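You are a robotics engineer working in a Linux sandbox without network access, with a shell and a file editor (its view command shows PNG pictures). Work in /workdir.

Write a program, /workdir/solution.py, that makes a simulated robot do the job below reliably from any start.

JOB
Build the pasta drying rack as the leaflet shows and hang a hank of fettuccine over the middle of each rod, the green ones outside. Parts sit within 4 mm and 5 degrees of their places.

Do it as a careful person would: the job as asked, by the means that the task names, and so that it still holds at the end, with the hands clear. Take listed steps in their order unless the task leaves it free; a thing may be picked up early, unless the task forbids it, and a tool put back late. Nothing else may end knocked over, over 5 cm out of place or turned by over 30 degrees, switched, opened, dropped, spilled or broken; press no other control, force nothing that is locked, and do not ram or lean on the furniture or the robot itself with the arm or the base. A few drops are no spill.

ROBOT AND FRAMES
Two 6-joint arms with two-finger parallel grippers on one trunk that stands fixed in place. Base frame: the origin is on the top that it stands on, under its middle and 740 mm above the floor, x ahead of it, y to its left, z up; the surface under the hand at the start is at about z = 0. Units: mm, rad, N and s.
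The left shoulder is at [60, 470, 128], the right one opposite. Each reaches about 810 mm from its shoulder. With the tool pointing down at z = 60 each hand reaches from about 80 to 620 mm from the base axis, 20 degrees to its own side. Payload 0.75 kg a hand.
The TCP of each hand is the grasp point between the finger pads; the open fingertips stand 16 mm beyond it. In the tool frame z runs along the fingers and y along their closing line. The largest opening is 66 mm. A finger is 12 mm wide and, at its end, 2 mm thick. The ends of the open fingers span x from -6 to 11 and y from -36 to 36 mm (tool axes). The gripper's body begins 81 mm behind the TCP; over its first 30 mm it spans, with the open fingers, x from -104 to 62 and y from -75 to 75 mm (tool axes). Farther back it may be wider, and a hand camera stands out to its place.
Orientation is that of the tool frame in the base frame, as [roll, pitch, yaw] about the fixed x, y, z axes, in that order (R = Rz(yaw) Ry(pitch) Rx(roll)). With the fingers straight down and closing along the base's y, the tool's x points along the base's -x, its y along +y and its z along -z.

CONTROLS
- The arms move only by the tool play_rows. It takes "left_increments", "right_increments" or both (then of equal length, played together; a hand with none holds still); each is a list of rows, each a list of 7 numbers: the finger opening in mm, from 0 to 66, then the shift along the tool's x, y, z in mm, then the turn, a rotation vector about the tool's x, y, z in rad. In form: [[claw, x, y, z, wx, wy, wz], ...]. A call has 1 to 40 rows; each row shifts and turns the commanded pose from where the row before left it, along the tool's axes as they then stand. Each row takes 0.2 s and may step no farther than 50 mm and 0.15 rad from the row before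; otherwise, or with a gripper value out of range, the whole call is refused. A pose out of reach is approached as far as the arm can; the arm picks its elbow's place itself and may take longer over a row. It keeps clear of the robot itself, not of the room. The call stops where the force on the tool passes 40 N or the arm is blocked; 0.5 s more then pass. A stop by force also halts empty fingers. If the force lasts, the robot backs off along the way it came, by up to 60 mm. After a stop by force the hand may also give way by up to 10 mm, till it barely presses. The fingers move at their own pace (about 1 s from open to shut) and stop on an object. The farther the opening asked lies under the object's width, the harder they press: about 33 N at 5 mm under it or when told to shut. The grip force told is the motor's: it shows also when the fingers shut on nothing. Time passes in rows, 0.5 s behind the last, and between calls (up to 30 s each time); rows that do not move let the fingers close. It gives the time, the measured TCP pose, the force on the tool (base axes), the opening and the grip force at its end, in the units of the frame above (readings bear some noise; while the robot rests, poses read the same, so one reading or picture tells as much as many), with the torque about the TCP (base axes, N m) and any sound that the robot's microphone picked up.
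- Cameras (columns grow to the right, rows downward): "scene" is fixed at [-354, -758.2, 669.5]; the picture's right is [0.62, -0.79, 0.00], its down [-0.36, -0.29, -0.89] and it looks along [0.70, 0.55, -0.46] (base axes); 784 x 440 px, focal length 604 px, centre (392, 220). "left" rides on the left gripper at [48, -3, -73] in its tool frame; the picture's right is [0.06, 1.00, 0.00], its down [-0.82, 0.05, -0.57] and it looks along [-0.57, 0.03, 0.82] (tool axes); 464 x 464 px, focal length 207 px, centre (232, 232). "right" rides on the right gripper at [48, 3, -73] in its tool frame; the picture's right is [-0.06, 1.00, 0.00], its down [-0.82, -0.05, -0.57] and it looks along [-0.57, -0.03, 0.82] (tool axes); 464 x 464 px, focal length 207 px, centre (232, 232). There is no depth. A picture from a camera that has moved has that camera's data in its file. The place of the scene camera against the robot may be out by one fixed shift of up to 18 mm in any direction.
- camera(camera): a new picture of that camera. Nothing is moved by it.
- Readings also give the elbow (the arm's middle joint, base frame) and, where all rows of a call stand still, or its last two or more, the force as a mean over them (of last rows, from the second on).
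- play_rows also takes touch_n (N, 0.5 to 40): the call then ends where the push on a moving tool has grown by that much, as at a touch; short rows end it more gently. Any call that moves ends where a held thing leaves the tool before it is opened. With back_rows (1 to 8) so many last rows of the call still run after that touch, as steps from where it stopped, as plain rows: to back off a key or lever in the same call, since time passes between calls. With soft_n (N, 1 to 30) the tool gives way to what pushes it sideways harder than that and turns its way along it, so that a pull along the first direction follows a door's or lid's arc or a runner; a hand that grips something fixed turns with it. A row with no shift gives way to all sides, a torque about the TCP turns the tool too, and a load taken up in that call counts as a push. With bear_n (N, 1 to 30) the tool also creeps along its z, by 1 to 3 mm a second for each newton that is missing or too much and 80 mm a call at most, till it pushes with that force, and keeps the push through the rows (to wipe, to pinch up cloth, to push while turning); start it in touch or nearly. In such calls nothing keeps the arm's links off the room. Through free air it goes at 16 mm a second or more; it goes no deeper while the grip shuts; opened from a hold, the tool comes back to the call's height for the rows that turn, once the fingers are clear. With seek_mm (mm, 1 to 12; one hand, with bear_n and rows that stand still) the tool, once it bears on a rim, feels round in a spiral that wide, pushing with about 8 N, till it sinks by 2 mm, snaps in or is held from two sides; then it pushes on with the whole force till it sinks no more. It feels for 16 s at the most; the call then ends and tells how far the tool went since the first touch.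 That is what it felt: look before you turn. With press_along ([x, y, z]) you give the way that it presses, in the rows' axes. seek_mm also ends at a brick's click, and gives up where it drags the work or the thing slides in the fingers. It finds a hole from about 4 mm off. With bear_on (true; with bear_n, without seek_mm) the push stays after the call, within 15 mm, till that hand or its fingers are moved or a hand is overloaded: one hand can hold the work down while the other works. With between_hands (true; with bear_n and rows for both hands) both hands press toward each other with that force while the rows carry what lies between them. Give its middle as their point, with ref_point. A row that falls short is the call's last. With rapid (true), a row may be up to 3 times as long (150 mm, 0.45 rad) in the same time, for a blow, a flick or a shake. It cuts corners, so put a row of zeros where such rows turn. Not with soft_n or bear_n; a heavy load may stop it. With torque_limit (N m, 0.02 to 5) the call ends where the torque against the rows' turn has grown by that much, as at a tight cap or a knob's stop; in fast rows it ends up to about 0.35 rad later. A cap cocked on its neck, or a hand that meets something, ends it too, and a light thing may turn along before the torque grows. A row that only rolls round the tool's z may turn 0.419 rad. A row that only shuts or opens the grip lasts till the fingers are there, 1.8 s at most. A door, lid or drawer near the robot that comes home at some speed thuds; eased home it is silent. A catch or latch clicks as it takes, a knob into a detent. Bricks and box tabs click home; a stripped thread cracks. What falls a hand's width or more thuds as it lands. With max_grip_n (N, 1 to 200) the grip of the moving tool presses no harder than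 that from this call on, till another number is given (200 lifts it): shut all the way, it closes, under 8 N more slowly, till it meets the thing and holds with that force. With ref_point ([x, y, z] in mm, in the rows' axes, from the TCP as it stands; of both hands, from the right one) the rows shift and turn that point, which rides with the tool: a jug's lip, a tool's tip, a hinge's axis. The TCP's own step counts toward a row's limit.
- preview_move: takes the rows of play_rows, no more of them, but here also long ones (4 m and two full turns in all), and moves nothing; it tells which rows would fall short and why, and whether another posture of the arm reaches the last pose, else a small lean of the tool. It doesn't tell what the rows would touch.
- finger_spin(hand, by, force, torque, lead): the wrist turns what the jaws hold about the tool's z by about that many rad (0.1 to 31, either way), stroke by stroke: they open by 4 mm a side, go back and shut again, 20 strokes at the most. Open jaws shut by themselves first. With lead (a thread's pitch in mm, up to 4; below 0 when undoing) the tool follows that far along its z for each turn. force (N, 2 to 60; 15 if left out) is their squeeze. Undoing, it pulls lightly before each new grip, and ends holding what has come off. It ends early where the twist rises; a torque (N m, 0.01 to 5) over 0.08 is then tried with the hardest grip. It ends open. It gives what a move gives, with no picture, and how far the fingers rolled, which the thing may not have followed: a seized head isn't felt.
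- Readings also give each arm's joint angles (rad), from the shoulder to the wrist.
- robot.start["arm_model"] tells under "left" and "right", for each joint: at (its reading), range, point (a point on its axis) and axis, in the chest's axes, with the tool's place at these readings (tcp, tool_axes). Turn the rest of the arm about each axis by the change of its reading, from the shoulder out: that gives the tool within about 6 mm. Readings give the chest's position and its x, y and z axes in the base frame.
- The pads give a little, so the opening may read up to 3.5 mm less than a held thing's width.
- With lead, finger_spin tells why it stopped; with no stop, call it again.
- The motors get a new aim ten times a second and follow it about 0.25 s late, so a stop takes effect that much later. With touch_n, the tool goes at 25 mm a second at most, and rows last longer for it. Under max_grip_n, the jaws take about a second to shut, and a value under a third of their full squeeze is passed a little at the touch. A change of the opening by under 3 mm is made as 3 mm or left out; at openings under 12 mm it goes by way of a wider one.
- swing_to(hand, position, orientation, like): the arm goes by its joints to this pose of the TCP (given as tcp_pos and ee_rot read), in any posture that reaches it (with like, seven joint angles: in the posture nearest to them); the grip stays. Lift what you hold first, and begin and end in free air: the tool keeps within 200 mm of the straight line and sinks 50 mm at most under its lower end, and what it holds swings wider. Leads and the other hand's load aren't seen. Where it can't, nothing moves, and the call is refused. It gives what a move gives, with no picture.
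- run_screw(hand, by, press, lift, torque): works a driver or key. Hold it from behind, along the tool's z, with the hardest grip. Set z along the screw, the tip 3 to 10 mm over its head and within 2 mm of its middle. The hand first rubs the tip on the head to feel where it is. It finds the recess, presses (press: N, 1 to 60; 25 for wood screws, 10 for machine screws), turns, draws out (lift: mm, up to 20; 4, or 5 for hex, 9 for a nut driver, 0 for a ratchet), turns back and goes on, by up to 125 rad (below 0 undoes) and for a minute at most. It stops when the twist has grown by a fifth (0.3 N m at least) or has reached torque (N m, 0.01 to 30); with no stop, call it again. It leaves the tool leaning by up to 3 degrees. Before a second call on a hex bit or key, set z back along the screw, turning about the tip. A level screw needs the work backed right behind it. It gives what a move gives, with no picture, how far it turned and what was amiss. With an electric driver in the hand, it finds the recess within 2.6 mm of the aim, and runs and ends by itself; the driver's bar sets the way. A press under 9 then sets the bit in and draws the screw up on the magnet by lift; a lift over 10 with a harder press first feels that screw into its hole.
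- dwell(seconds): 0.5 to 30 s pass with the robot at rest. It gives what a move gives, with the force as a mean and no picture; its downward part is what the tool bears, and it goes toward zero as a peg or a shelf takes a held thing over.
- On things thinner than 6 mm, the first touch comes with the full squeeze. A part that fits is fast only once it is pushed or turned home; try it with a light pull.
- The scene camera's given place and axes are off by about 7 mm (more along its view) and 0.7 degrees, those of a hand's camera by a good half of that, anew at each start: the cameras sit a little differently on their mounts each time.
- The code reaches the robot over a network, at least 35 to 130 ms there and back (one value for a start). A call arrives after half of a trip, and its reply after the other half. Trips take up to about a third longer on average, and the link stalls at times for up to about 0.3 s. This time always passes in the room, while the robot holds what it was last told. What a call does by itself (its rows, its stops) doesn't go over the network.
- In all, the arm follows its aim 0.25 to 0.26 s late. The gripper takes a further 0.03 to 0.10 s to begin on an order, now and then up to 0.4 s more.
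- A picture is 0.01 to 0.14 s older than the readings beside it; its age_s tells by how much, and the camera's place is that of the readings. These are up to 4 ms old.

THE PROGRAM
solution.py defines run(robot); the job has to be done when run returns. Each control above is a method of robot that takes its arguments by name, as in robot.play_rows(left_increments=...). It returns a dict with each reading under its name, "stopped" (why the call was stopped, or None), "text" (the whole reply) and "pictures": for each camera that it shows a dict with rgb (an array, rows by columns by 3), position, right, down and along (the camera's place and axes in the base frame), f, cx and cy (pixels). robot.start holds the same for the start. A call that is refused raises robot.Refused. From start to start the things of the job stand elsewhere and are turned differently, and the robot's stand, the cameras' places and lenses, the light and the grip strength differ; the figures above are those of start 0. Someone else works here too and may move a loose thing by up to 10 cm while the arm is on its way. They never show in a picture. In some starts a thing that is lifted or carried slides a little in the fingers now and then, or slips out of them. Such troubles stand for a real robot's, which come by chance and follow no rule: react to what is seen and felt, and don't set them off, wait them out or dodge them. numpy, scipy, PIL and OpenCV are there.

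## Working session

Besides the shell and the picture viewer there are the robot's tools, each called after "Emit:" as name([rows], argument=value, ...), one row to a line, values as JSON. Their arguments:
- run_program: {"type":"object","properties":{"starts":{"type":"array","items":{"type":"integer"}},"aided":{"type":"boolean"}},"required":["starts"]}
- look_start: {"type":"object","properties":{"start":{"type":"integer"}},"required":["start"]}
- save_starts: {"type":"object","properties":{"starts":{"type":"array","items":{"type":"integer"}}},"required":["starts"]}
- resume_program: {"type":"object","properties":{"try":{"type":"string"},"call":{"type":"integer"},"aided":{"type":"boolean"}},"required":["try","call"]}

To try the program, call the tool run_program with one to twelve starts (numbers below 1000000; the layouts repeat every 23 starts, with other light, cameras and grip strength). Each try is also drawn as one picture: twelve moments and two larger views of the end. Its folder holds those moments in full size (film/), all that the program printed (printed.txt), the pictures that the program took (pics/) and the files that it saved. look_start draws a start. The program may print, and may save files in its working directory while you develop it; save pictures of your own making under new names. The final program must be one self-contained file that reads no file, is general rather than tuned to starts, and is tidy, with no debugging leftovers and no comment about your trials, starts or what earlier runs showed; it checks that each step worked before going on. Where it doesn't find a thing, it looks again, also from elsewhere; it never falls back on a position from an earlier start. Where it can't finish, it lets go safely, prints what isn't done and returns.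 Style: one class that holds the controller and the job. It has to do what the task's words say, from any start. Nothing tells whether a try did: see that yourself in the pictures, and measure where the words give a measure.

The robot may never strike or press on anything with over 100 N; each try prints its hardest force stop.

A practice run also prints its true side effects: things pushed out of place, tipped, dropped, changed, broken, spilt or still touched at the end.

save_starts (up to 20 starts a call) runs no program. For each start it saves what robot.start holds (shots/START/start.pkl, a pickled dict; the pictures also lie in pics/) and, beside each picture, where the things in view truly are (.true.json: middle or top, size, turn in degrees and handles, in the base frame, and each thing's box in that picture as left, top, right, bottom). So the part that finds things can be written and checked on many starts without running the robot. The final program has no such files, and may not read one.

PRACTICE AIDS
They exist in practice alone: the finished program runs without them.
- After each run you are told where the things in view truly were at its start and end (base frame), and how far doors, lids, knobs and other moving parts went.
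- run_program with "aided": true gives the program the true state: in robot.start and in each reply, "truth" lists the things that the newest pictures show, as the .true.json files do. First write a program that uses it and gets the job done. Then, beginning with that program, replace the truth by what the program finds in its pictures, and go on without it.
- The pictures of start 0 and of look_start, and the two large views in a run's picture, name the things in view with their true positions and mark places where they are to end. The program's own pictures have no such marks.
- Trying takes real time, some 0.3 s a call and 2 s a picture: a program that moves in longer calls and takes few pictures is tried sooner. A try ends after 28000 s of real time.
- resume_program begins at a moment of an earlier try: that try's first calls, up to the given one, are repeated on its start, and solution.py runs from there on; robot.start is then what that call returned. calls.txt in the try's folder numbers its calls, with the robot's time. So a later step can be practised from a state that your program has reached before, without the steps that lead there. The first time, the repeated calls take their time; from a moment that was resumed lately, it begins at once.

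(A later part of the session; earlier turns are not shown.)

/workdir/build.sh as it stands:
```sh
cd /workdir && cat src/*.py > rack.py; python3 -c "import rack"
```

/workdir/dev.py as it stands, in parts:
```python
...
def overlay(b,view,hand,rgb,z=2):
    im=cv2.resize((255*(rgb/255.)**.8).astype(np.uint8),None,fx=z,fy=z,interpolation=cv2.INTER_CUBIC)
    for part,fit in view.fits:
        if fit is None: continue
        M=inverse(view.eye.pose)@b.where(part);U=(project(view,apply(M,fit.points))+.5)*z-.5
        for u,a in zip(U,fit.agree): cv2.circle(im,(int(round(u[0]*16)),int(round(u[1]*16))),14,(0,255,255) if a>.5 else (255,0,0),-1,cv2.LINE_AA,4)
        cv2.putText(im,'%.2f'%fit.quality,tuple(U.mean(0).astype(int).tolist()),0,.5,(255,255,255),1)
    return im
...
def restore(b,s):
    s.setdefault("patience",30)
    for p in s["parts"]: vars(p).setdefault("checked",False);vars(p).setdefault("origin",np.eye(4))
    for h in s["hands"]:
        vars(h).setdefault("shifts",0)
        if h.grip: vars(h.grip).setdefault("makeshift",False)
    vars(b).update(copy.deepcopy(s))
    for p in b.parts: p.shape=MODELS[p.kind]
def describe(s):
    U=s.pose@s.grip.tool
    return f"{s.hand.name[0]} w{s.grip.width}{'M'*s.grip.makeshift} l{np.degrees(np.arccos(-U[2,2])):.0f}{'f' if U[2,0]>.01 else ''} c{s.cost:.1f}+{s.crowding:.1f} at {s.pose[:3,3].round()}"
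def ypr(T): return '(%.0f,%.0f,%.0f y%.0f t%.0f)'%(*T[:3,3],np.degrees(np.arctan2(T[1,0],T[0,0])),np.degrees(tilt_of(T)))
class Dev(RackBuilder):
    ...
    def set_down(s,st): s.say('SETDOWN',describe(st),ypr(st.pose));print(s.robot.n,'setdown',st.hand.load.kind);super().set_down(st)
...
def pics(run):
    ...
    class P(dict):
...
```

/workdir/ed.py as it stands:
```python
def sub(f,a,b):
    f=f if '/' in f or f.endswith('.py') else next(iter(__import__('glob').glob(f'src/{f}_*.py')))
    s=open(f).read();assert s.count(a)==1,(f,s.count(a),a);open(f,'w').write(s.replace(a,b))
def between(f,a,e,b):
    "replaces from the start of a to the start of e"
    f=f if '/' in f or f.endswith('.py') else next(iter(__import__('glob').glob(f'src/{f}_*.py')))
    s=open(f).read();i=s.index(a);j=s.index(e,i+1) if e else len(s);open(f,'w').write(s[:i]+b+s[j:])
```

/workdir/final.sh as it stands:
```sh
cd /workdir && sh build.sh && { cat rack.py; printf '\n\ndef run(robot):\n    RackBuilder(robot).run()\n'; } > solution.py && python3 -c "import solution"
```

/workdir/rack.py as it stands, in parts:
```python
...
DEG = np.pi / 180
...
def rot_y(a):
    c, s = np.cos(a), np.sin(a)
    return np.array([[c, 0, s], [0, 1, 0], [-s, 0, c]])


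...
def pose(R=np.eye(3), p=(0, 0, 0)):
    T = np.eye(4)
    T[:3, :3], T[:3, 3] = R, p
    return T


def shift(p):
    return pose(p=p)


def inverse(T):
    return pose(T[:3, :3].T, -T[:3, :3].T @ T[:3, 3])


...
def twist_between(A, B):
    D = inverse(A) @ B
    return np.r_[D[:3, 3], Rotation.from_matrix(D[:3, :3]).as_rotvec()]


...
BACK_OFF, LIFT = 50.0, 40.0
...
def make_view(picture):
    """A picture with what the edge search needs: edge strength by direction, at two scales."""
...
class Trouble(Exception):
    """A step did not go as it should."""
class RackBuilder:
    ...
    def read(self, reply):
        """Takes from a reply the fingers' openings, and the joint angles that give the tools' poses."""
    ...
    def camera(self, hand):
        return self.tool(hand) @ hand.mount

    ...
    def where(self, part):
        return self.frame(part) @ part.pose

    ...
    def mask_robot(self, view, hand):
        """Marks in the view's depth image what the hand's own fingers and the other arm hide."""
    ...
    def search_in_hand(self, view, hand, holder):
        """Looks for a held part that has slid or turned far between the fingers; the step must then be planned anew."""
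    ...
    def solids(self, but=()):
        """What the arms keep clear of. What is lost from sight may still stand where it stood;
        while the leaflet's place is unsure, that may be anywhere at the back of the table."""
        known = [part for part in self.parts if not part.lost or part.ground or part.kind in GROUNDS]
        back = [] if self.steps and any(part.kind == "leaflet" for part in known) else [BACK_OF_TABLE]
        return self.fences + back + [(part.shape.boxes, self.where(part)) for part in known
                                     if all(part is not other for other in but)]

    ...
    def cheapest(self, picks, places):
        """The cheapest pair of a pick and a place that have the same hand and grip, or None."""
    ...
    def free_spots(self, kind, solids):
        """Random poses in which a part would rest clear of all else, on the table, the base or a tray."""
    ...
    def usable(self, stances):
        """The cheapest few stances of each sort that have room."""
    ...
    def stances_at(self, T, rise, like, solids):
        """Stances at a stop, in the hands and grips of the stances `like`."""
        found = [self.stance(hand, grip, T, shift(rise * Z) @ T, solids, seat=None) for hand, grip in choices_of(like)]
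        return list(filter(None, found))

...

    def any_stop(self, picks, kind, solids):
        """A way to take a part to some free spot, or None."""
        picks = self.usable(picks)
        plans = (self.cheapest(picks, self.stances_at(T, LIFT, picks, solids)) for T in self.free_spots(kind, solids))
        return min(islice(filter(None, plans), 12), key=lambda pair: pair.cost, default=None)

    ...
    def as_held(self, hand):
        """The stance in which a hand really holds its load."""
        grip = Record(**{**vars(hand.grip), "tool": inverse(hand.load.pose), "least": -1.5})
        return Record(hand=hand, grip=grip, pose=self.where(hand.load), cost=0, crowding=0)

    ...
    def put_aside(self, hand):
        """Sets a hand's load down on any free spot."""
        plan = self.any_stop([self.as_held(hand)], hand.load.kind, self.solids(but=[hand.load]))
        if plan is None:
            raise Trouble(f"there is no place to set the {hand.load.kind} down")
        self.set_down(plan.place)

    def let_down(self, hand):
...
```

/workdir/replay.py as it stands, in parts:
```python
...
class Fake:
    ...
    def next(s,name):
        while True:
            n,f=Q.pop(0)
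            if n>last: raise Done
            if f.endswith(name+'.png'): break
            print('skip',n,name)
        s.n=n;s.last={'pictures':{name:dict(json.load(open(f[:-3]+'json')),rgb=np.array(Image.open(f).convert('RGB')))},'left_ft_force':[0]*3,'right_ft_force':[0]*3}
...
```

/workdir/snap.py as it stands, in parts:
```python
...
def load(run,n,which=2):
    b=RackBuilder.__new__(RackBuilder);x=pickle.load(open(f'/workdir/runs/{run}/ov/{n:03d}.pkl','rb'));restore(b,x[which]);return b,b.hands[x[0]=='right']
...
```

```bash
cd /workdir && python3 - <<'E'
from ed import *
sub('f','''    def any_stop(self, picks, kind, solids):
        """A way to take a part to some free spot, or None."""
        picks = self.usable(picks)
        plans = (self.cheapest(picks, self.stances_at(T, LIFT, picks, solids)) for T in self.free_spots(kind, solids))
''','''    def any_stop(self, picks, kind, solids, above=0):
        """A way to take a part to some free spot, or lying to that far above one, or None."""
        picks = self.usable(picks)
        spots = (shift(above * Z) @ T for T in self.free_spots(kind, solids) if not above or T[2, 3] < 50)
        plans = (self.cheapest(picks, self.stances_at(T, LIFT, picks, solids)) for T in spots)
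''')
sub('g','''        """Sets a hand's load down on any free spot."""
        plan = self.any_stop([self.as_held(hand)], hand.load.kind, self.solids(but=[hand.load]))
        if plan is None:
            raise Trouble(f"there is no place to set the {hand.load.kind} down")
        self.set_down(plan.place)
''','''        """Sets a hand's load down on any free spot, or as near to the table as the hand gets with it."""
        part = hand.load
        for above in (0, 10, 20, 35):
            plan = self.any_stop([self.as_held(hand)], part.kind, self.solids(but=[part]), above)
            if plan:
                self.set_down(plan.place)
                part.lost = above > 0
                return
        raise Trouble(f"there is no place to set the {part.kind} down")
''')
E
sh build.sh; sed -n 30,44p runs/044_start315/log.txt | cut -c1-200; ls runs/044_start315/ov | tr '\n' ' '
cat > t.py <<'E'
from dev import *
import glob
f=sorted(glob.glob('runs/044_start315/ov/*.pkl'))[-1]
name,_,s=pickle.load(open(f,'rb'));b=Dev.__new__(Dev);restore(b,s)
h=next(h for h in b.hands if h.load);print(f,ypr(b.where(h.load)),inverse(h.load.pose).round(2))
for above in (0,10,20,35):
    t=time.time();p=b.any_stop([b.as_held(h)],h.load.kind,b.solids(but=[h.load]),above);print(above,p and describe(p.place),time.time()-t)
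E
python3 t.py
```

```text
31   look l 
33   look l ro98/28 ro93/37 po92/51
35   look l ro100/15 po96/96
35 SURVEY ro(327,247,11 y-90 t0) ro(230,246,21 y-90 t1) ro(274,245,21 y-90 t2) ro(317,246,22 y-90 t1) ro(361,246,22 y-90 t0) po(418,265,102 y-90 t0) po(418,171,102 y-90 t0) pa(326,-337,12 y-91 t0) ba(
35 PICK post r w22 l75 c0.5+0.0 at [418. 171. 102.] t 115.0 cpu 58
37   look r ro76/35 ro68/20 ro76/55 ro83/70 ro82/89 po97/95
39   look r ro98/23 ro66/13 ro68/20 ro91/60 ro86/73 po93/115
45   look r ro81/18 ro75/24 ro77/30 ro88/31 po*92/103
45 held 21.1 [ 0.4 -0.5  4.5  0.8  0.2 -0.4]
45 FAULT ('lift', 'post')
47 INSERT r w22 l75 c0.1+0.0 at [ 419. -144.  101.] swing [0. 0.]
49 TROUBLE the post is not seen as it was in the fingers
52 TROUBLE there is no place to set the post down
55 TROUBLE there is no place to set the post down
58 TROUBLE there is no place to set the post down
001.jpg 001.pkl 002.jpg 002.pkl 005.jpg 005.pkl 007.jpg 007.pkl 009.jpg 009.pkl 011.jpg 011.pkl 014.jpg 014.pkl 016.jpg 016.pkl 018.jpg 018.pkl 020.jpg 020.pkl 022.jpg 022.pkl 024.jpg 024.pkl 026.jpg 026.pkl 028.jpg 028.pkl 031.jpg 031.pkl 033.jpg 033.pkl 035.jpg 035.pkl 037.jpg 037.pkl 039.jpg 039.pkl 045.jpg 045.pkl runs/044_start315/ov/045.pkl (418,171,139 y-90 t1) [[  0.26   0.01  -0.96   6.47]
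 [ -0.01  -1.    -0.01   0.23]
 [ -0.96   0.01  -0.26 -22.63]
 [  0.     0.     0.     1.  ]]
0 r w22 l75 c0.1+0.0 at [352.  48. 121.] 0.25861310958862305
10 r w22 l15f c0.1+0.0 at [272. -65.  21.] 1.138310432434082
20 r w22 l15f c0.1+0.0 at [ 193. -144.   31.] 1.2781810760498047
35 r w22 l15f c0.1+0.0 at [340. -39.  70.] 1.0355634689331055
```

```bash
cd /workdir && cat > t.py <<'E'
from dev import *
import glob
f=sorted(glob.glob('runs/044_start315/ov/*.pkl'))[-1]
name,_,s=pickle.load(open(f,'rb'));b=Dev.__new__(Dev);restore(b,s)
h=next(h for h in b.hands if h.load);P=h.load.pose.copy()
for a in (-80,-60,-45,-30,30,45,60,80):
    h.load.pose=shift(8*Z)@pose(rot_y(a*DEG))@shift(-8*Z)@P;o=[]
    for above in (0,10,20,35):
        t=time.time();p=b.any_stop([b.as_held(h)],h.load.kind,b.solids(but=[h.load]),above);o.append((above,p and describe(p.place),round(time.time()-t,1)))
        if p: break
    print(a,o)
E
python3 t.py; cat runs/044_start315/printed.txt | head; grep -n "class Slipper" -A25 dev.py; cat solution.py
```

```text
-80 [(0, 'r w22 l5f c0.1+0.0 at [ 404. -146.  121.]', 0.1)]
-60 [(0, 'r w22 l15 c0.1+0.0 at [ 390. -496.   97.]', 0.1)]
-45 [(0, 'r w22 l30 c0.1+0.0 at [ 178. -182.   97.]', 0.1)]
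-30 [(0, 'r w22 l45 c0.1+0.0 at [ 487. -295.   97.]', 0.2)]
30 [(0, 'r w22 l15 c0.2+3.6 at [261.   3.  11.]', 1.3)]
45 [(0, 'r w22 l30 c0.1+4.0 at [ 196. -127.   11.]', 1.5)]
60 [(0, 'r w22 l45 c0.1+4.0 at [136. 105.  11.]', 1.5)]
80 [(0, None, 1.5), (10, 'r w22 l65 c0.1+3.7 at [353. -69.  45.]', 1.5)]
plan [('lift', 'post'), ('in', 'yellow hank'), ('lift', 'green hank')]
45 FAULT ('lift', 'post')
49 Trouble: the post is not seen as it was in the fingers
52 Trouble: there is no place to set the post down
55 Trouble: there is no place to set the post down
58 Trouble: there is no place to set the post down
61 Trouble: there is no place to set the post down
64 Trouble: there is no place to set the post down
66 Trouble: there is no place to set the post down
68 Trouble: there is no place to set the post down
165:class Slipper(Faulty):
166-    "lets parts slip back early in the lift"
167-    def glide(s,hand,T,pace=14.,free=True):
168-        if hand.load and pace==12 and ('early',hand.load.kind) in s.todo:
169-            super().glide(hand,shift(12*Z)@s.tool(hand),pace);s.fault('early',hand)
170-        super().glide(hand,T,pace,free)
171-class Dropper(Dev):
172-    "lets parts fall here and there, and saves views with the truth"
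173-    def truth_of(s,part):
174-        T=[np.array(t['centre'],float) for c in('scene',) for t in s.robot.camera(camera=c).get('truth',[]) if KIND.get(t['name'])==part.kind]+s.seen_truth(part)
175-        others=[s.where(p)[:3,3] for p in s.parts if p.kind==part.kind and p is not part]
176-        return max(T,key=lambda c:min(norm(c-o) for o in others),default=None)
177-    def seen_truth(s,part): return [np.array(t['centre'],float) for n,name,k,r in s.robot.log[-8:] for t in r.get('truth',[]) if KIND.get(t['name'])==part.kind]
178-    def drop(s,kind,rng):
179-        s.target=seat=next(t for step in s.steps for t in step if t.kind==kind)
180-        parts=[p for p in s.parts if p.kind==kind and not p.lost and not hasattr(p,'fell')]
181-        plan=s.cheapest(s.picks(parts),s.places(s.choices(kind),seat,s.solids(but=parts)))
182-        if not plan: return
183-        s.pick(plan.pick);hand=plan.pick.hand;part=hand.load;part.fell=True
184-        if rng.random()<.6:
185-            gap=s.clearance_now(hand)
186-            for _ in range(30):
187-                d=(s.base.pose[:3,3]-s.where(part)[:3,3])*[1,1,0]*rng.uniform(.1,1.1)+np.r_[rng.normal(size=2)*30,rng.uniform(0,60)]
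188-                q=solve(hand.shoulder,shift(d)@s.tool(hand))
189-                if q is not None and gap(q)>15: s.go(hand,q);break
190-        s.say('DROP',kind,ypr(s.where(part)));s.set_fingers(hand,hand.grip.opening);s.recover();s.robot.dwell(seconds=1.)
import sys;sys.path.insert(0,'/workdir')
from dev import *
Y_,G_='yellow hank','green hank'
Slipper.plans=[[('early','post'),('early','rod'),('early',G_)],[('early','post'),('early','bar'),('early',Y_)],[('lift','post'),('lift',Y_)],[('early','post'),('lift','bar'),('lift','rod')],[('lift','post'),('in',Y_),('lift',G_)],[('early','post'),('hover','rod'),('in',G_)]]
def run(robot): guarded(Slipper(robot),full)
```

```bash
cd /workdir && cat > t.py <<'E'
from dev import *
run='044_start315';P,log,_=pics(run)
name,_,s=pickle.load(open(f'runs/{run}/ov/045.pkl','rb'));b=Dev.__new__(Dev);restore(b,s);b.say=lambda *a:None
h=next(h for h in b.hands if h.load)
print([(n,name,r.get('right_gripper_width')) for n,name,k,r in log[43:53]])
b.read([r for n,name,k,r in log if n==48][0])
v=make_view(P[49]);v.eye=Record(pose=b.camera(h));b.mask_robot(v,h)
try: b.search_in_hand(v,h,h)
except Trouble as e: print(e)
print((twist_between(inverse(h.grip.tool),h.load.pose)*[1,1,1,57,57,57]).round(1),h.load.quality)
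cv2.imwrite('v/a.jpg',overlay(b,v,h,P[49]['rgb'],1)[...,::-1])
o=[]
for above in (0,10,20,35):
    t=time.time();p=b.any_stop([b.as_held(h)],h.load.kind,b.solids(but=[h.load]),above);print(above,p and describe(p.place),round(time.time()-t,1))
E
python3 t.py
```

```text
[(44, 'play_rows', 21.1), (45, 'camera', None), (46, 'play_rows', 27.2), (47, 'play_rows', 21.1), (48, 'play_rows', 21.1), (49, 'camera', None), (50, 'play_rows', 21.1), (51, 'dwell', 21.1), (52, 'play_rows', 21.1), (53, 'play_rows', 21.1)]
the post is not seen as it was in the fingers
[  7.8  -0.9  26.3   3.9 -39.8   2.7] 0.904013768522413
0 None 1.8
10 None 1.7
20 None 1.7
35 r w22 l25 c0.1+4.4 at [ 198. -150.   46.] 1.8
```

```bash
cd /workdir && sh final.sh && awk 'length>120' solution.py; grep -n -i -E "trial|earlier run|debug|truth|open\(|pickle|imwrite|print\(" solution.py; wc -l solution.py; sed -n 1,40p solution.py; python3 -m pyflakes solution.py 2>&1 | head; cp solution.py solution_045.py; rm -rf src_045; cp -r src src_045
```

```text
2299:            print(f"Trouble: {trouble}")
2330:        print("Not done: " + "; ".join(left) + "." if left else "The rack is built and the pasta hangs on it.")
2343 solution.py
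"""Builds the pasta drying rack and hangs the fettuccine on it.

The hand cameras do all the measuring: edge models of the parts are fitted to each
picture, and one Kalman filter holds the parts' poses together with the errors of the
arms and of the camera mounts. Units are mm and rad; poses are 4 x 4 matrices, and small
motions are twists (shift, turn).
"""
from itertools import islice, product, takewhile
from types import SimpleNamespace as Record

import cv2
import numpy as np
from scipy.spatial.transform import Rotation

X, Y, Z = np.eye(3)
DEG = np.pi / 180
norm = np.linalg.norm


# ---------------------------------------------------------------- rigid motions

def rot_x(a):
    c, s = np.cos(a), np.sin(a)
    return np.array([[1, 0, 0], [0, c, -s], [0, s, c]])


def rot_y(a):
    c, s = np.cos(a), np.sin(a)
    return np.array([[c, 0, s], [0, 1, 0], [-s, 0, c]])


def rot_z(a):
    c, s = np.cos(a), np.sin(a)
    return np.array([[c, -s, 0], [s, c, 0], [0, 0, 1]])


def pose(R=np.eye(3), p=(0, 0, 0)):
    T = np.eye(4)
    T[:3, :3], T[:3, 3] = R, p
    return T
python3.13: No module named pyflakes
```

Emit:
run_program(starts=[400,401,402,403,404,405,406,407,408,409,410,411])

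```text
start 400: the program ran to its end; ended at 734 s after 437 calls; force stops 0; side effects: none; picture: runs/045_start400/film.png
truly, at the start (base frame, mm): drying rack base middle [371.0, -29.0, 12.0], turned 156.0 degrees; rack post middle [417.0, 265.0, 101.0], turned -90.0 degrees; notched arm middle [325.0, -247.0, 17.0], turned -90.0 degrees; rack post middle [417.0, 170.0, 101.0], turned -90.0 degrees; notched arm middle [369.0, -186.0, 13.0], turned 95.0 degrees; drying rod middle [230.0, 245.0, 22.0], turned -90.0 degrees; spinach fettuccine hank middle [235.0, -395.0, 59.0], turned -90.0 degrees; drying rod middle [273.0, 245.0, 22.0], turned -90.0 degrees; egg fettuccine hank middle [295.0, -395.0, 59.0], turned -90.0 degrees; drying rod middle [316.0, 245.0, 22.0], turned -90.0 degrees; egg fettuccine hank middle [415.0, -395.0, 59.0], turned -90.0 degrees; drying rod middle [359.0, 245.0, 22.0], turned -90.0 degrees; spinach fettuccine hank middle [355.0, -395.0, 59.0], turned -90.0 degrees; pasta tray middle [325.0, -335.0, 12.0], turned -90.0 degrees; rod tray middle [325.0, 245.0, 11.0], turned -90.0 degrees; leaflet middle [610.0, -380.0, 133.0], turned -90.0 degrees
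truly, at the end (base frame, mm): drying rack base middle [371.0, -29.0, 12.0], turned 156.0 degrees; rack post middle [284.0, 10.0, 101.0], turned -114.0 degrees; notched arm middle [284.0, 10.0, 182.0], turned 156.0 degrees; rack post middle [458.0, -68.0, 101.0], turned -24.0 degrees; notched arm middle [458.0, -68.0, 182.0], turned -24.0 degrees; drying rod middle [382.0, -2.0, 189.0], turned 156.0 degrees; spinach fettuccine hank middle [403.0, 44.0, 143.0], turned 156.0 degrees; drying rod middle [357.0, -56.0, 189.0], turned 156.0 degrees; egg fettuccine hank middle [358.0, -57.0, 143.0], turned 156.0 degrees; drying rod middle [402.0, 45.0, 189.0], turned 156.0 degrees; egg fettuccine hank middle [383.0, -2.0, 143.0], turned 156.0 degrees; drying rod middle [338.0, -101.0, 189.0], turned 156.0 degrees; spinach fettuccine hank middle [338.0, -101.0, 143.0], turned 156.0 degrees; pasta tray middle [325.0, -335.0, 12.0], turned -90.0 degrees; rod tray middle [324.0, 245.0, 11.0], turned -90.0 degrees; leaflet middle [610.0, -380.0, 133.0], turned -90.0 degrees
The rack is built and the pasta hangs on it.

start 401: the program ran to its end; ended at 807 s after 549 calls; force stops 0; side effects: none; picture: runs/045_start401/film.png
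truly, at the start (base frame, mm): drying rack base middle [298.0, -56.0, 12.0], turned -1.0 degrees; rack post middle [417.0, 265.0, 101.0], turned -90.0 degrees; notched arm middle [324.0, -251.0, 17.0], turned -92.0 degrees; rack post middle [417.0, 170.0, 101.0], turned -90.0 degrees; notched arm middle [322.0, -311.0, 17.0], turned -92.0 degrees; drying rod middle [230.0, 245.0, 22.0], turned -90.0 degrees; spinach fettuccine hank middle [229.0, -396.0, 59.0], turned -92.0 degrees; drying rod middle [273.0, 245.0, 22.0], turned -90.0 degrees; egg fettuccine hank middle [289.0, -398.0, 59.0], turned -92.0 degrees; drying rod middle [316.0, 245.0, 22.0], turned -90.0 degrees; egg fettuccine hank middle [409.0, -402.0, 59.0], turned -92.0 degrees; drying rod middle [359.0, 245.0, 22.0], turned -90.0 degrees; spinach fettuccine hank middle [349.0, -400.0, 59.0], turned -92.0 degrees; rod tray middle [325.0, 245.0, 11.0], turned -90.0 degrees; pasta tray middle [321.0, -339.0, 12.0], turned -92.0 degrees
truly, at the end (base frame, mm): drying rack base middle [299.0, -56.0, 12.0], turned -1.0 degrees; rack post middle [393.0, -59.0, 101.0], turned -91.0 degrees; notched arm middle [204.0, -54.0, 182.0], turned 179.0 degrees; rack post middle [204.0, -54.0, 101.0], turned 179.0 degrees; notched arm middle [393.0, -59.0, 182.0], turned -1.0 degrees; drying rod middle [299.0, -27.0, 189.0], turned 179.0 degrees; spinach fettuccine hank middle [296.0, -137.0, 143.0], turned -1.0 degrees; drying rod middle [298.0, -87.0, 189.0], turned 179.0 degrees; egg fettuccine hank middle [297.0, -87.0, 143.0], turned 179.0 degrees; drying rod middle [300.0, 23.0, 189.0], turned -1.0 degrees; egg fettuccine hank middle [299.0, -27.0, 143.0], turned -1.0 degrees; drying rod middle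 [296.0, -137.0, 189.0], turned -1.0 degrees; spinach fettuccine hank middle [301.0, 23.0, 143.0], turned 179.0 degrees; pasta tray middle [321.0, -339.0, 12.0], turned -92.0 degrees; rod tray middle [324.0, 245.0, 11.0], turned -90.0 degrees; leaflet middle [610.0, -380.0, 133.0], turned -90.0 degrees
The rack is built and the pasta hangs on it.

start 402: the program ran to its end; ended at 863 s after 489 calls; force stops 0; side effects: none; picture: runs/045_start402/film.png
truly, at the start (base frame, mm): drying rack base middle [276.0, -26.0, 12.0], turned -26.0 degrees; rack post middle [417.0, 265.0, 101.0], turned -90.0 degrees; notched arm middle [331.0, -220.0, 17.0], turned -92.0 degrees; rack post middle [417.0, 170.0, 101.0], turned -90.0 degrees; notched arm middle [329.0, -280.0, 17.0], turned -92.0 degrees; drying rod middle [230.0, 245.0, 22.0], turned -90.0 degrees; spinach fettuccine hank middle [236.0, -365.0, 59.0], turned -92.0 degrees; drying rod middle [273.0, 245.0, 22.0], turned -90.0 degrees; egg fettuccine hank middle [292.0, -328.0, 59.0], turned -169.0 degrees; drying rod middle [316.0, 245.0, 22.0], turned -90.0 degrees; egg fettuccine hank middle [416.0, -371.0, 59.0], turned -92.0 degrees; drying rod middle [359.0, 245.0, 22.0], turned -90.0 degrees; spinach fettuccine hank middle [356.0, -369.0, 59.0], turned -92.0 degrees; pasta tray middle [328.0, -308.0, 12.0], turned -92.0 degrees; rod tray middle [325.0, 245.0, 11.0], turned -90.0 degrees; leaflet middle [610.0, -383.0, 133.0], turned -90.0 degrees
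truly, at the end (base frame, mm): drying rack base middle [276.0, -25.0, 12.0], turned -26.0 degrees; rack post middle [361.0, -67.0, 101.0], turned -116.0 degrees; notched arm middle [361.0, -67.0, 182.0], turned 154.0 degrees; rack post middle [191.0, 17.0, 101.0], turned -116.0 degrees; notched arm middle [191.0, 17.0, 182.0], turned 154.0 degrees; drying rod middle [287.0, 3.0, 189.0], turned -26.0 degrees; spinach fettuccine hank middle [242.0, -97.0, 143.0], turned 154.0 degrees; drying rod middle [262.0, -52.0, 189.0], turned -26.0 degrees; egg fettuccine hank middle [288.0, 3.0, 143.0], turned -26.0 degrees; drying rod middle [312.0, 46.0, 189.0], turned -26.0 degrees; egg fettuccine hank middle [262.0, -52.0, 143.0], turned -26.0 degrees; drying rod middle [241.0, -96.0, 189.0], turned 154.0 degrees; spinach fettuccine hank middle [311.0, 47.0, 143.0], turned 154.0 degrees; pasta tray middle [328.0, -308.0, 12.0], turned -92.0 degrees; rod tray middle [325.0, 245.0, 11.0], turned -90.0 degrees; leaflet middle [610.0, -383.0, 133.0], turned -90.0 degrees
Trouble: there is no clear way for the right arm
Trouble: there is no clear way for the right arm
Trouble: there is no clear way for the right arm
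Trouble: there is no clear way for the right arm
Trouble: there is no clear way for the right arm
The rack is built and the pasta hangs on it.

start 403: the program ran to its end; ended at 717 s after 438 calls; force stops 0; side effects: none; picture: runs/045_start403/film.png
truly, at the start (base frame, mm): drying rack base middle [249.0, -47.0, 12.0], turned 20.0 degrees; rack post middle [417.0, 265.0, 101.0], turned -90.0 degrees; notched arm middle [332.0, -232.0, 17.0], turned -95.0 degrees; rack post middle [417.0, 170.0, 101.0], turned -90.0 degrees; notched arm middle [327.0, -291.0, 17.0], turned -95.0 degrees; drying rod middle [230.0, 245.0, 22.0], turned -90.0 degrees; spinach fettuccine hank middle [229.0, -371.0, 59.0], turned -95.0 degrees; drying rod middle [273.0, 245.0, 22.0], turned -90.0 degrees; egg fettuccine hank middle [289.0, -376.0, 59.0], turned -95.0 degrees; drying rod middle [316.0, 245.0, 22.0], turned -90.0 degrees; egg fettuccine hank middle [409.0, -387.0, 59.0], turned -95.0 degrees; drying rod middle [359.0, 245.0, 22.0], turned -90.0 degrees; spinach fettuccine hank middle [349.0, -382.0, 59.0], turned -95.0 degrees; pasta tray middle [324.0, -319.0, 12.0], turned -95.0 degrees; leaflet middle [613.0, -282.0, 133.0], turned -92.0 degrees; rod tray middle [325.0, 245.0, 11.0], turned -90.0 degrees
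truly, at the end (base frame, mm): drying rack base middle [247.0, -45.0, 12.0], turned 19.0 degrees; rack post middle [157.0, -75.0, 101.0], turned -161.0 degrees; notched arm middle [157.0, -75.0, 182.0], turned -161.0 degrees; rack post middle [337.0, -15.0, 101.0], turned -162.0 degrees; notched arm middle [337.0, -15.0, 182.0], turned 18.0 degrees; drying rod middle [238.0, -16.0, 189.0], turned -162.0 degrees; spinach fettuccine hank middle [223.0, 31.0, 143.0], turned 18.0 degrees; drying rod middle [223.0, 31.0, 189.0], turned 18.0 degrees; egg fettuccine hank middle [237.0, -16.0, 143.0], turned -162.0 degrees; drying rod middle [258.0, -73.0, 189.0], turned -162.0 degrees; egg fettuccine hank middle [258.0, -73.0, 143.0], turned 18.0 degrees; drying rod middle [273.0, -120.0, 189.0], turned -162.0 degrees; spinach fettuccine hank middle [274.0, -120.0, 143.0], turned 18.0 degrees; pasta tray middle [324.0, -319.0, 12.0], turned -95.0 degrees; rod tray middle [325.0, 245.0, 11.0], turned -90.0 degrees; leaflet middle [613.0, -282.0, 133.0], turned -92.0 degrees
The rack is built and the pasta hangs on it.

start 404: the program ran to its end; ended at 763 s after 459 calls; force stops 0; side effects: none; picture: runs/045_start404/film.png
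truly, at the start (base frame, mm): drying rack base middle [367.0, -34.0, 12.0], turned -16.0 degrees; rack post middle [415.0, 278.0, 101.0], turned -85.0 degrees; notched arm middle [325.0, -247.0, 17.0], turned -90.0 degrees; rack post middle [423.0, 183.0, 101.0], turned -85.0 degrees; notched arm middle [325.0, -307.0, 17.0], turned -90.0 degrees; drying rod middle [230.0, 242.0, 22.0], turned -85.0 degrees; spinach fettuccine hank middle [235.0, -395.0, 59.0], turned -90.0 degrees; drying rod middle [273.0, 246.0, 22.0], turned -85.0 degrees; egg fettuccine hank middle [295.0, -395.0, 59.0], turned -90.0 degrees; drying rod middle [316.0, 249.0, 22.0], turned -85.0 degrees; egg fettuccine hank middle [493.0, -396.0, 39.0], turned -90.0 degrees; drying rod middle [359.0, 253.0, 22.0], turned -85.0 degrees; spinach fettuccine hank middle [355.0, -395.0, 59.0], turned -90.0 degrees; rod tray middle [325.0, 250.0, 11.0], turned -85.0 degrees; pasta tray middle [325.0, -335.0, 12.0], turned -90.0 degrees
truly, at the end (base frame, mm): drying rack base middle [367.0, -34.0, 12.0], turned -16.0 degrees; rack post middle [276.0, -9.0, 101.0], turned -106.0 degrees; notched arm middle [276.0, -9.0, 182.0], turned 164.0 degrees; rack post middle [459.0, -60.0, 101.0], turned -106.0 degrees; notched arm middle [459.0, -61.0, 182.0], turned 164.0 degrees; drying rod middle [359.0, -63.0, 189.0], turned 164.0 degrees; spinach fettuccine hank middle [347.0, -112.0, 143.0], turned -16.0 degrees; drying rod middle [376.0, -5.0, 189.0], turned -16.0 degrees; egg fettuccine hank middle [377.0, -6.0, 143.0], turned -16.0 degrees; drying rod middle [389.0, 43.0, 189.0], turned 164.0 degrees; egg fettuccine hank middle [360.0, -63.0, 143.0], turned -16.0 degrees; drying rod middle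 [346.0, -111.0, 189.0], turned 164.0 degrees; spinach fettuccine hank middle [389.0, 43.0, 143.0], turned -16.0 degrees; pasta tray middle [325.0, -335.0, 12.0], turned -90.0 degrees; rod tray middle [324.0, 250.0, 11.0], turned -85.0 degrees; leaflet middle [611.0, -380.0, 133.0], turned -90.0 degrees
The rack is built and the pasta hangs on it.

start 405: the program ran to its end; ended at 774 s after 508 calls; force stops 0; side effects: none; picture: runs/045_start405/film.png
truly, at the start (base frame, mm): drying rack base middle [281.0, -48.0, 12.0], turned 95.0 degrees; rack post middle [417.0, 265.0, 101.0], turned -90.0 degrees; notched arm middle [325.0, -247.0, 17.0], turned -90.0 degrees; rack post middle [417.0, 170.0, 101.0], turned -90.0 degrees; notched arm middle [325.0, -307.0, 17.0], turned -90.0 degrees; drying rod middle [230.0, 245.0, 22.0], turned -90.0 degrees; spinach fettuccine hank middle [235.0, -395.0, 59.0], turned -90.0 degrees; drying rod middle [273.0, 245.0, 22.0], turned -90.0 degrees; egg fettuccine hank middle [295.0, -395.0, 59.0], turned -90.0 degrees; drying rod middle [316.0, 245.0, 22.0], turned -90.0 degrees; egg fettuccine hank middle [415.0, -395.0, 59.0], turned -90.0 degrees; drying rod middle [359.0, 245.0, 22.0], turned -90.0 degrees; spinach fettuccine hank middle [355.0, -395.0, 59.0], turned -90.0 degrees; pasta tray middle [325.0, -335.0, 12.0], turned -90.0 degrees; rod tray middle [325.0, 245.0, 11.0], turned -90.0 degrees; leaflet middle [613.0, -373.0, 133.0], turned -91.0 degrees
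truly, at the end (base frame, mm): drying rack base middle [282.0, -48.0, 12.0], turned 95.0 degrees; rack post middle [290.0, -143.0, 101.0], turned -85.0 degrees; notched arm middle [290.0, -143.0, 182.0], turned -85.0 degrees; rack post middle [273.0, 46.0, 101.0], turned -85.0 degrees; notched arm middle [273.0, 46.0, 182.0], turned 94.0 degrees; drying rod middle [361.0, -41.0, 189.0], turned 95.0 degrees; spinach fettuccine hank middle [361.0, -41.0, 143.0], turned 95.0 degrees; drying rod middle [202.0, -56.0, 189.0], turned 95.0 degrees; egg fettuccine hank middle [312.0, -46.0, 143.0], turned -85.0 degrees; drying rod middle [312.0, -47.0, 189.0], turned 95.0 degrees; egg fettuccine hank middle [251.0, -51.0, 143.0], turned -85.0 degrees; drying rod middle [251.0, -50.0, 189.0], turned 95.0 degrees; spinach fettuccine hank middle [202.0, -56.0, 143.0], turned 95.0 degrees; pasta tray middle [325.0, -335.0, 12.0], turned -90.0 degrees; rod tray middle [325.0, 245.0, 11.0], turned -90.0 degrees; leaflet middle [613.0, -373.0, 133.0], turned -91.0 degrees
The rack is built and the pasta hangs on it.

start 406: the program ran to its end; ended at 676 s after 412 calls; force stops 0; side effects: none; picture: runs/045_start406/film.png
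truly, at the start (base frame, mm): drying rack base middle [253.0, -43.0, 12.0], turned -96.0 degrees; rack post middle [422.0, 266.0, 101.0], turned -91.0 degrees; notched arm middle [326.0, -237.0, 17.0], turned -90.0 degrees; rack post middle [421.0, 171.0, 101.0], turned -91.0 degrees; notched arm middle [326.0, -297.0, 17.0], turned -90.0 degrees; drying rod middle [235.0, 249.0, 22.0], turned -91.0 degrees; spinach fettuccine hank middle [236.0, -385.0, 59.0], turned -90.0 degrees; drying rod middle [278.0, 248.0, 22.0], turned -91.0 degrees; egg fettuccine hank middle [296.0, -385.0, 59.0], turned -90.0 degrees; drying rod middle [321.0, 248.0, 22.0], turned -91.0 degrees; egg fettuccine hank middle [416.0, -385.0, 59.0], turned -90.0 degrees; drying rod middle [364.0, 247.0, 22.0], turned -91.0 degrees; spinach fettuccine hank middle [356.0, -385.0, 59.0], turned -90.0 degrees; pasta tray middle [326.0, -325.0, 12.0], turned -90.0 degrees; rod tray middle [330.0, 248.0, 11.0], turned -91.0 degrees; leaflet middle [614.0, -429.0, 133.0], turned -88.0 degrees
truly, at the end (base frame, mm): drying rack base middle [253.0, -43.0, 12.0], turned -96.0 degrees; rack post middle [242.0, -137.0, 101.0], turned -96.0 degrees; notched arm middle [242.0, -137.0, 182.0], turned 83.0 degrees; rack post middle [264.0, 52.0, 101.0], turned -96.0 degrees; notched arm middle [264.0, 52.0, 182.0], turned 84.0 degrees; drying rod middle [333.0, -51.0, 189.0], turned 84.0 degrees; spinach fettuccine hank middle [333.0, -51.0, 143.0], turned 84.0 degrees; drying rod middle [174.0, -34.0, 189.0], turned 84.0 degrees; egg fettuccine hank middle [282.0, -47.0, 143.0], turned 84.0 degrees; drying rod middle [282.0, -48.0, 189.0], turned 84.0 degrees; egg fettuccine hank middle [223.0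, -40.0, 143.0], turned 84.0 degrees; drying rod middle [223.0, -39.0, 189.0], turned 83.0 degrees; spinach fettuccine hank middle [174.0, -34.0, 143.0], turned -96.0 degrees; pasta tray middle [326.0, -325.0, 12.0], turned -90.0 degrees; rod tray middle [331.0, 247.0, 11.0], turned -91.0 degrees; leaflet middle [614.0, -429.0, 133.0], turned -88.0 degrees
The rack is built and the pasta hangs on it.

start 407: the program ran to its end; ended at 729 s after 451 calls; force stops 0; side effects: none; picture: runs/045_start407/film.png
truly, at the start (base frame, mm): drying rack base middle [394.0, -52.0, 12.0], turned -75.0 degrees; rack post middle [417.0, 265.0, 101.0], turned -90.0 degrees; notched arm middle [327.0, -251.0, 17.0], turned -91.0 degrees; rack post middle [417.0, 170.0, 101.0], turned -90.0 degrees; notched arm middle [326.0, -311.0, 17.0], turned -91.0 degrees; drying rod middle [230.0, 245.0, 22.0], turned -90.0 degrees; spinach fettuccine hank middle [235.0, -398.0, 59.0], turned -91.0 degrees; drying rod middle [273.0, 245.0, 22.0], turned -90.0 degrees; egg fettuccine hank middle [295.0, -398.0, 59.0], turned -91.0 degrees; drying rod middle [316.0, 245.0, 22.0], turned -90.0 degrees; egg fettuccine hank middle [415.0, -400.0, 59.0], turned -91.0 degrees; drying rod middle [359.0, 245.0, 22.0], turned -90.0 degrees; spinach fettuccine hank middle [355.0, -399.0, 59.0], turned -91.0 degrees; pasta tray middle [326.0, -339.0, 12.0], turned -91.0 degrees; rod tray middle [325.0, 245.0, 11.0], turned -90.0 degrees; leaflet middle [614.0, -384.0, 133.0], turned -90.0 degrees
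truly, at the end (base frame, mm): drying rack base middle [393.0, -52.0, 12.0], turned -75.0 degrees; rack post middle [369.0, 40.0, 101.0], turned 15.0 degrees; notched arm middle [369.0, 40.0, 182.0], turned -75.0 degrees; rack post middle [418.0, -143.0, 101.0], turned -75.0 degrees; notched arm middle [418.0, -143.0, 182.0], turned 105.0 degrees; drying rod middle [471.0, -31.0, 189.0], turned 105.0 degrees; spinach fettuccine hank middle [317.0, -72.0, 143.0], turned 105.0 degrees; drying rod middle [316.0, -70.0, 189.0], turned -75.0 degrees; egg fettuccine hank middle [364.0, -58.0, 143.0], turned -75.0 degrees; drying rod middle [423.0, -43.0, 189.0], turned 105.0 degrees; egg fettuccine hank middle [423.0, -45.0, 143.0], turned -75.0 degrees; drying rod middle [364.0, -59.0, 189.0], turned -75.0 degrees; spinach fettuccine hank middle [471.0, -33.0, 143.0], turned -75.0 degrees; pasta tray middle [326.0, -339.0, 12.0], turned -91.0 degrees; rod tray middle [325.0, 245.0, 11.0], turned -90.0 degrees; leaflet middle [614.0, -384.0, 133.0], turned -90.0 degrees
The rack is built and the pasta hangs on it.

start 408: the program ran to its end; ended at 779 s after 498 calls; force stops 0; side effects: none; picture: runs/045_start408/film.png
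truly, at the start (base frame, mm): drying rack base middle [350.0, -48.0, 12.0], turned 125.0 degrees; rack post middle [417.0, 265.0, 101.0], turned -90.0 degrees; notched arm middle [323.0, -250.0, 17.0], turned -91.0 degrees; rack post middle [417.0, 170.0, 101.0], turned -90.0 degrees; notched arm middle [322.0, -310.0, 17.0], turned -91.0 degrees; drying rod middle [230.0, 245.0, 22.0], turned -90.0 degrees; spinach fettuccine hank middle [231.0, -397.0, 59.0], turned -91.0 degrees; drying rod middle [273.0, 245.0, 22.0], turned -90.0 degrees; egg fettuccine hank middle [291.0, -397.0, 59.0], turned -91.0 degrees; drying rod middle [316.0, 245.0, 22.0], turned -90.0 degrees; egg fettuccine hank middle [411.0, -399.0, 59.0], turned -91.0 degrees; drying rod middle [359.0, 245.0, 22.0], turned -90.0 degrees; spinach fettuccine hank middle [351.0, -398.0, 59.0], turned -91.0 degrees; pasta tray middle [322.0, -338.0, 12.0], turned -91.0 degrees; rod tray middle [325.0, 245.0, 11.0], turned -90.0 degrees; leaflet middle [610.0, -391.0, 133.0], turned -91.0 degrees
truly, at the end (base frame, mm): drying rack base middle [349.0, -47.0, 12.0], turned 125.0 degrees; rack post middle [295.0, 30.0, 101.0], turned -145.0 degrees; notched arm middle [404.0, -125.0, 182.0], turned 125.0 degrees; rack post middle [404.0, -125.0, 101.0], turned -55.0 degrees; notched arm middle [295.0, 30.0, 182.0], turned 125.0 degrees; drying rod middle [415.0, -1.0, 189.0], turned -55.0 degrees; spinach fettuccine hank middle [285.0, -93.0, 143.0], turned 125.0 degrees; drying rod middle [284.0, -93.0, 189.0], turned -55.0 degrees; egg fettuccine hank middle [326.0, -65.0, 143.0], turned 125.0 degrees; drying rod middle [375.0, -30.0, 189.0], turned 125.0 degrees; egg fettuccine hank middle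 [375.0, -30.0, 143.0], turned -55.0 degrees; drying rod middle [325.0, -64.0, 189.0], turned 125.0 degrees; spinach fettuccine hank middle [414.0, 0.0, 143.0], turned -55.0 degrees; pasta tray middle [322.0, -338.0, 12.0], turned -91.0 degrees; rod tray middle [325.0, 245.0, 11.0], turned -90.0 degrees; leaflet middle [610.0, -391.0, 133.0], turned -91.0 degrees
The rack is built and the pasta hangs on it.

start 409: the program ran to its end; ended at 780 s after 476 calls; force stops 0; side effects: none; picture: runs/045_start409/film.png
truly, at the start (base frame, mm): drying rack base middle [333.0, -105.0, 12.0], turned 138.0 degrees; rack post middle [417.0, 215.0, 101.0], turned -90.0 degrees; notched arm middle [323.0, -316.0, 17.0], turned -92.0 degrees; rack post middle [417.0, 120.0, 101.0], turned -90.0 degrees; notched arm middle [320.0, -376.0, 17.0], turned -92.0 degrees; drying rod middle [230.0, 195.0, 22.0], turned -90.0 degrees; spinach fettuccine hank middle [228.0, -460.0, 59.0], turned -92.0 degrees; drying rod middle [273.0, 195.0, 22.0], turned -90.0 degrees; egg fettuccine hank middle [287.0, -463.0, 59.0], turned -92.0 degrees; drying rod middle [316.0, 195.0, 22.0], turned -90.0 degrees; egg fettuccine hank middle [407.0, -467.0, 59.0], turned -92.0 degrees; drying rod middle [359.0, 195.0, 22.0], turned -90.0 degrees; spinach fettuccine hank middle [347.0, -465.0, 59.0], turned -92.0 degrees; rod tray middle [325.0, 195.0, 11.0], turned -90.0 degrees; pasta tray middle [319.0, -404.0, 12.0], turned -92.0 degrees; leaflet middle [618.0, -414.0, 133.0], turned -90.0 degrees
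truly, at the end (base frame, mm): drying rack base middle [333.0, -105.0, 12.0], turned 138.0 degrees; rack post middle [262.0, -42.0, 101.0], turned -132.0 degrees; notched arm middle [403.0, -169.0, 182.0], turned -43.0 degrees; rack post middle [404.0, -169.0, 101.0], turned 137.0 degrees; notched arm middle [262.0, -42.0, 182.0], turned 138.0 degrees; drying rod middle [312.0, -127.0, 189.0], turned 138.0 degrees; spinach fettuccine hank middle [278.0, -165.0, 143.0], turned -42.0 degrees; drying rod middle [387.0, -47.0, 189.0], turned -42.0 degrees; egg fettuccine hank middle [353.0, -84.0, 143.0], turned 138.0 degrees; drying rod middle [354.0, -84.0, 189.0], turned 138.0 degrees; egg fettuccine hank middle [314.0, -128.0, 143.0], turned -42.0 degrees; drying rod middle [280.0, -166.0, 189.0], turned 138.0 degrees; spinach fettuccine hank middle [387.0, -47.0, 143.0], turned -42.0 degrees; pasta tray middle [319.0, -404.0, 12.0], turned -92.0 degrees; rod tray middle [325.0, 195.0, 11.0], turned -90.0 degrees; leaflet middle [618.0, -414.0, 133.0], turned -90.0 degrees
The rack is built and the pasta hangs on it.

start 410: the program ran to its end; ended at 803 s after 507 calls; force stops 0; side effects: none; picture: runs/045_start410/film.png
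truly, at the start (base frame, mm): drying rack base middle [370.0, -98.0, 12.0], turned -98.0 degrees; rack post middle [417.0, 215.0, 101.0], turned -90.0 degrees; notched arm middle [325.0, -290.0, 17.0], turned -92.0 degrees; rack post middle [417.0, 120.0, 101.0], turned -90.0 degrees; notched arm middle [323.0, -350.0, 17.0], turned -92.0 degrees; drying rod middle [230.0, 195.0, 22.0], turned -90.0 degrees; spinach fettuccine hank middle [228.0, -434.0, 59.0], turned -92.0 degrees; drying rod middle [273.0, 195.0, 22.0], turned -90.0 degrees; egg fettuccine hank middle [289.0, -437.0, 59.0], turned -92.0 degrees; drying rod middle [316.0, 195.0, 22.0], turned -90.0 degrees; egg fettuccine hank middle [409.0, -442.0, 59.0], turned -92.0 degrees; drying rod middle [359.0, 195.0, 22.0], turned -90.0 degrees; spinach fettuccine hank middle [349.0, -439.0, 59.0], turned -92.0 degrees; rod tray middle [325.0, 195.0, 11.0], turned -90.0 degrees; pasta tray middle [322.0, -378.0, 12.0], turned -92.0 degrees; leaflet middle [615.0, -453.0, 133.0], turned -88.0 degrees
truly, at the end (base frame, mm): drying rack base middle [372.0, -97.0, 12.0], turned -98.0 degrees; rack post middle [384.0, -3.0, 101.0], turned -98.0 degrees; notched arm middle [359.0, -190.0, 182.0], turned -98.0 degrees; rack post middle [359.0, -191.0, 101.0], turned -98.0 degrees; notched arm middle [385.0, -3.0, 182.0], turned 82.0 degrees; drying rod middle [292.0, -86.0, 189.0], turned 82.0 degrees; spinach fettuccine hank middle [451.0, -107.0, 143.0], turned 82.0 degrees; drying rod middle [402.0, -103.0, 189.0], turned 82.0 degrees; egg fettuccine hank middle [343.0, -92.0, 143.0], turned -98.0 degrees; drying rod middle [343.0, -92.0, 189.0], turned -98.0 degrees; egg fettuccine hank middle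 [402.0, -101.0, 143.0], turned -98.0 degrees; drying rod middle [451.0, -108.0, 189.0], turned 82.0 degrees; spinach fettuccine hank middle [292.0, -86.0, 143.0], turned -98.0 degrees; pasta tray middle [322.0, -378.0, 12.0], turned -92.0 degrees; rod tray middle [325.0, 195.0, 11.0], turned -90.0 degrees; leaflet middle [615.0, -453.0, 133.0], turned -88.0 degrees
Not done: a post is not quite in its place.

start 411: the program ran to its end; ended at 770 s after 507 calls; force stops 0; side effects: none; picture: runs/045_start411/film.png
truly, at the start (base frame, mm): drying rack base middle [293.0, -132.0, 12.0], turned 17.0 degrees; rack post middle [417.0, 165.0, 101.0], turned -90.0 degrees; notched arm middle [339.0, -337.0, 17.0], turned -94.0 degrees; rack post middle [417.0, 70.0, 101.0], turned -90.0 degrees; notched arm middle [335.0, -397.0, 17.0], turned -94.0 degrees; drying rod middle [230.0, 145.0, 22.0], turned -90.0 degrees; spinach fettuccine hank middle [239.0, -478.0, 59.0], turned -94.0 degrees; drying rod middle [273.0, 145.0, 22.0], turned -90.0 degrees; egg fettuccine hank middle [298.0, -483.0, 59.0], turned -94.0 degrees; drying rod middle [316.0, 145.0, 22.0], turned -90.0 degrees; egg fettuccine hank middle [418.0, -491.0, 59.0], turned -94.0 degrees; drying rod middle [359.0, 145.0, 22.0], turned -90.0 degrees; spinach fettuccine hank middle [358.0, -487.0, 59.0], turned -94.0 degrees; pasta tray middle [333.0, -425.0, 12.0], turned -94.0 degrees; leaflet middle [613.0, -468.0, 133.0], turned -89.0 degrees; rod tray middle [325.0, 145.0, 11.0], turned -90.0 degrees
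truly, at the end (base frame, mm): drying rack base middle [293.0, -132.0, 12.0], turned 17.0 degrees; rack post middle [384.0, -104.0, 101.0], turned -73.0 degrees; notched arm middle [384.0, -104.0, 182.0], turned 18.0 degrees; rack post middle [203.0, -159.0, 101.0], turned -73.0 degrees; notched arm middle [203.0, -159.0, 182.0], turned 18.0 degrees; drying rod middle [316.0, -208.0, 189.0], turned -163.0 degrees; spinach fettuccine hank middle [270.0, -55.0, 143.0], turned 17.0 degrees; drying rod middle [303.0, -160.0, 189.0], turned -163.0 degrees; egg fettuccine hank middle [304.0, -160.0, 143.0], turned 17.0 degrees; drying rod middle [269.0, -55.0, 189.0], turned 17.0 degrees; egg fettuccine hank middle [286.0, -102.0, 143.0], turned 17.0 degrees; drying rod middle [285.0, -103.0, 189.0], turned 17.0 degrees; spinach fettuccine hank middle [316.0, -208.0, 143.0], turned 17.0 degrees; pasta tray middle [333.0, -425.0, 12.0], turned -94.0 degrees; leaflet middle [613.0, -468.0, 133.0], turned -89.0 degrees; rod tray middle [325.0, 145.0, 11.0], turned -90.0 degrees
The rack is built and the pasta hangs on it.
```

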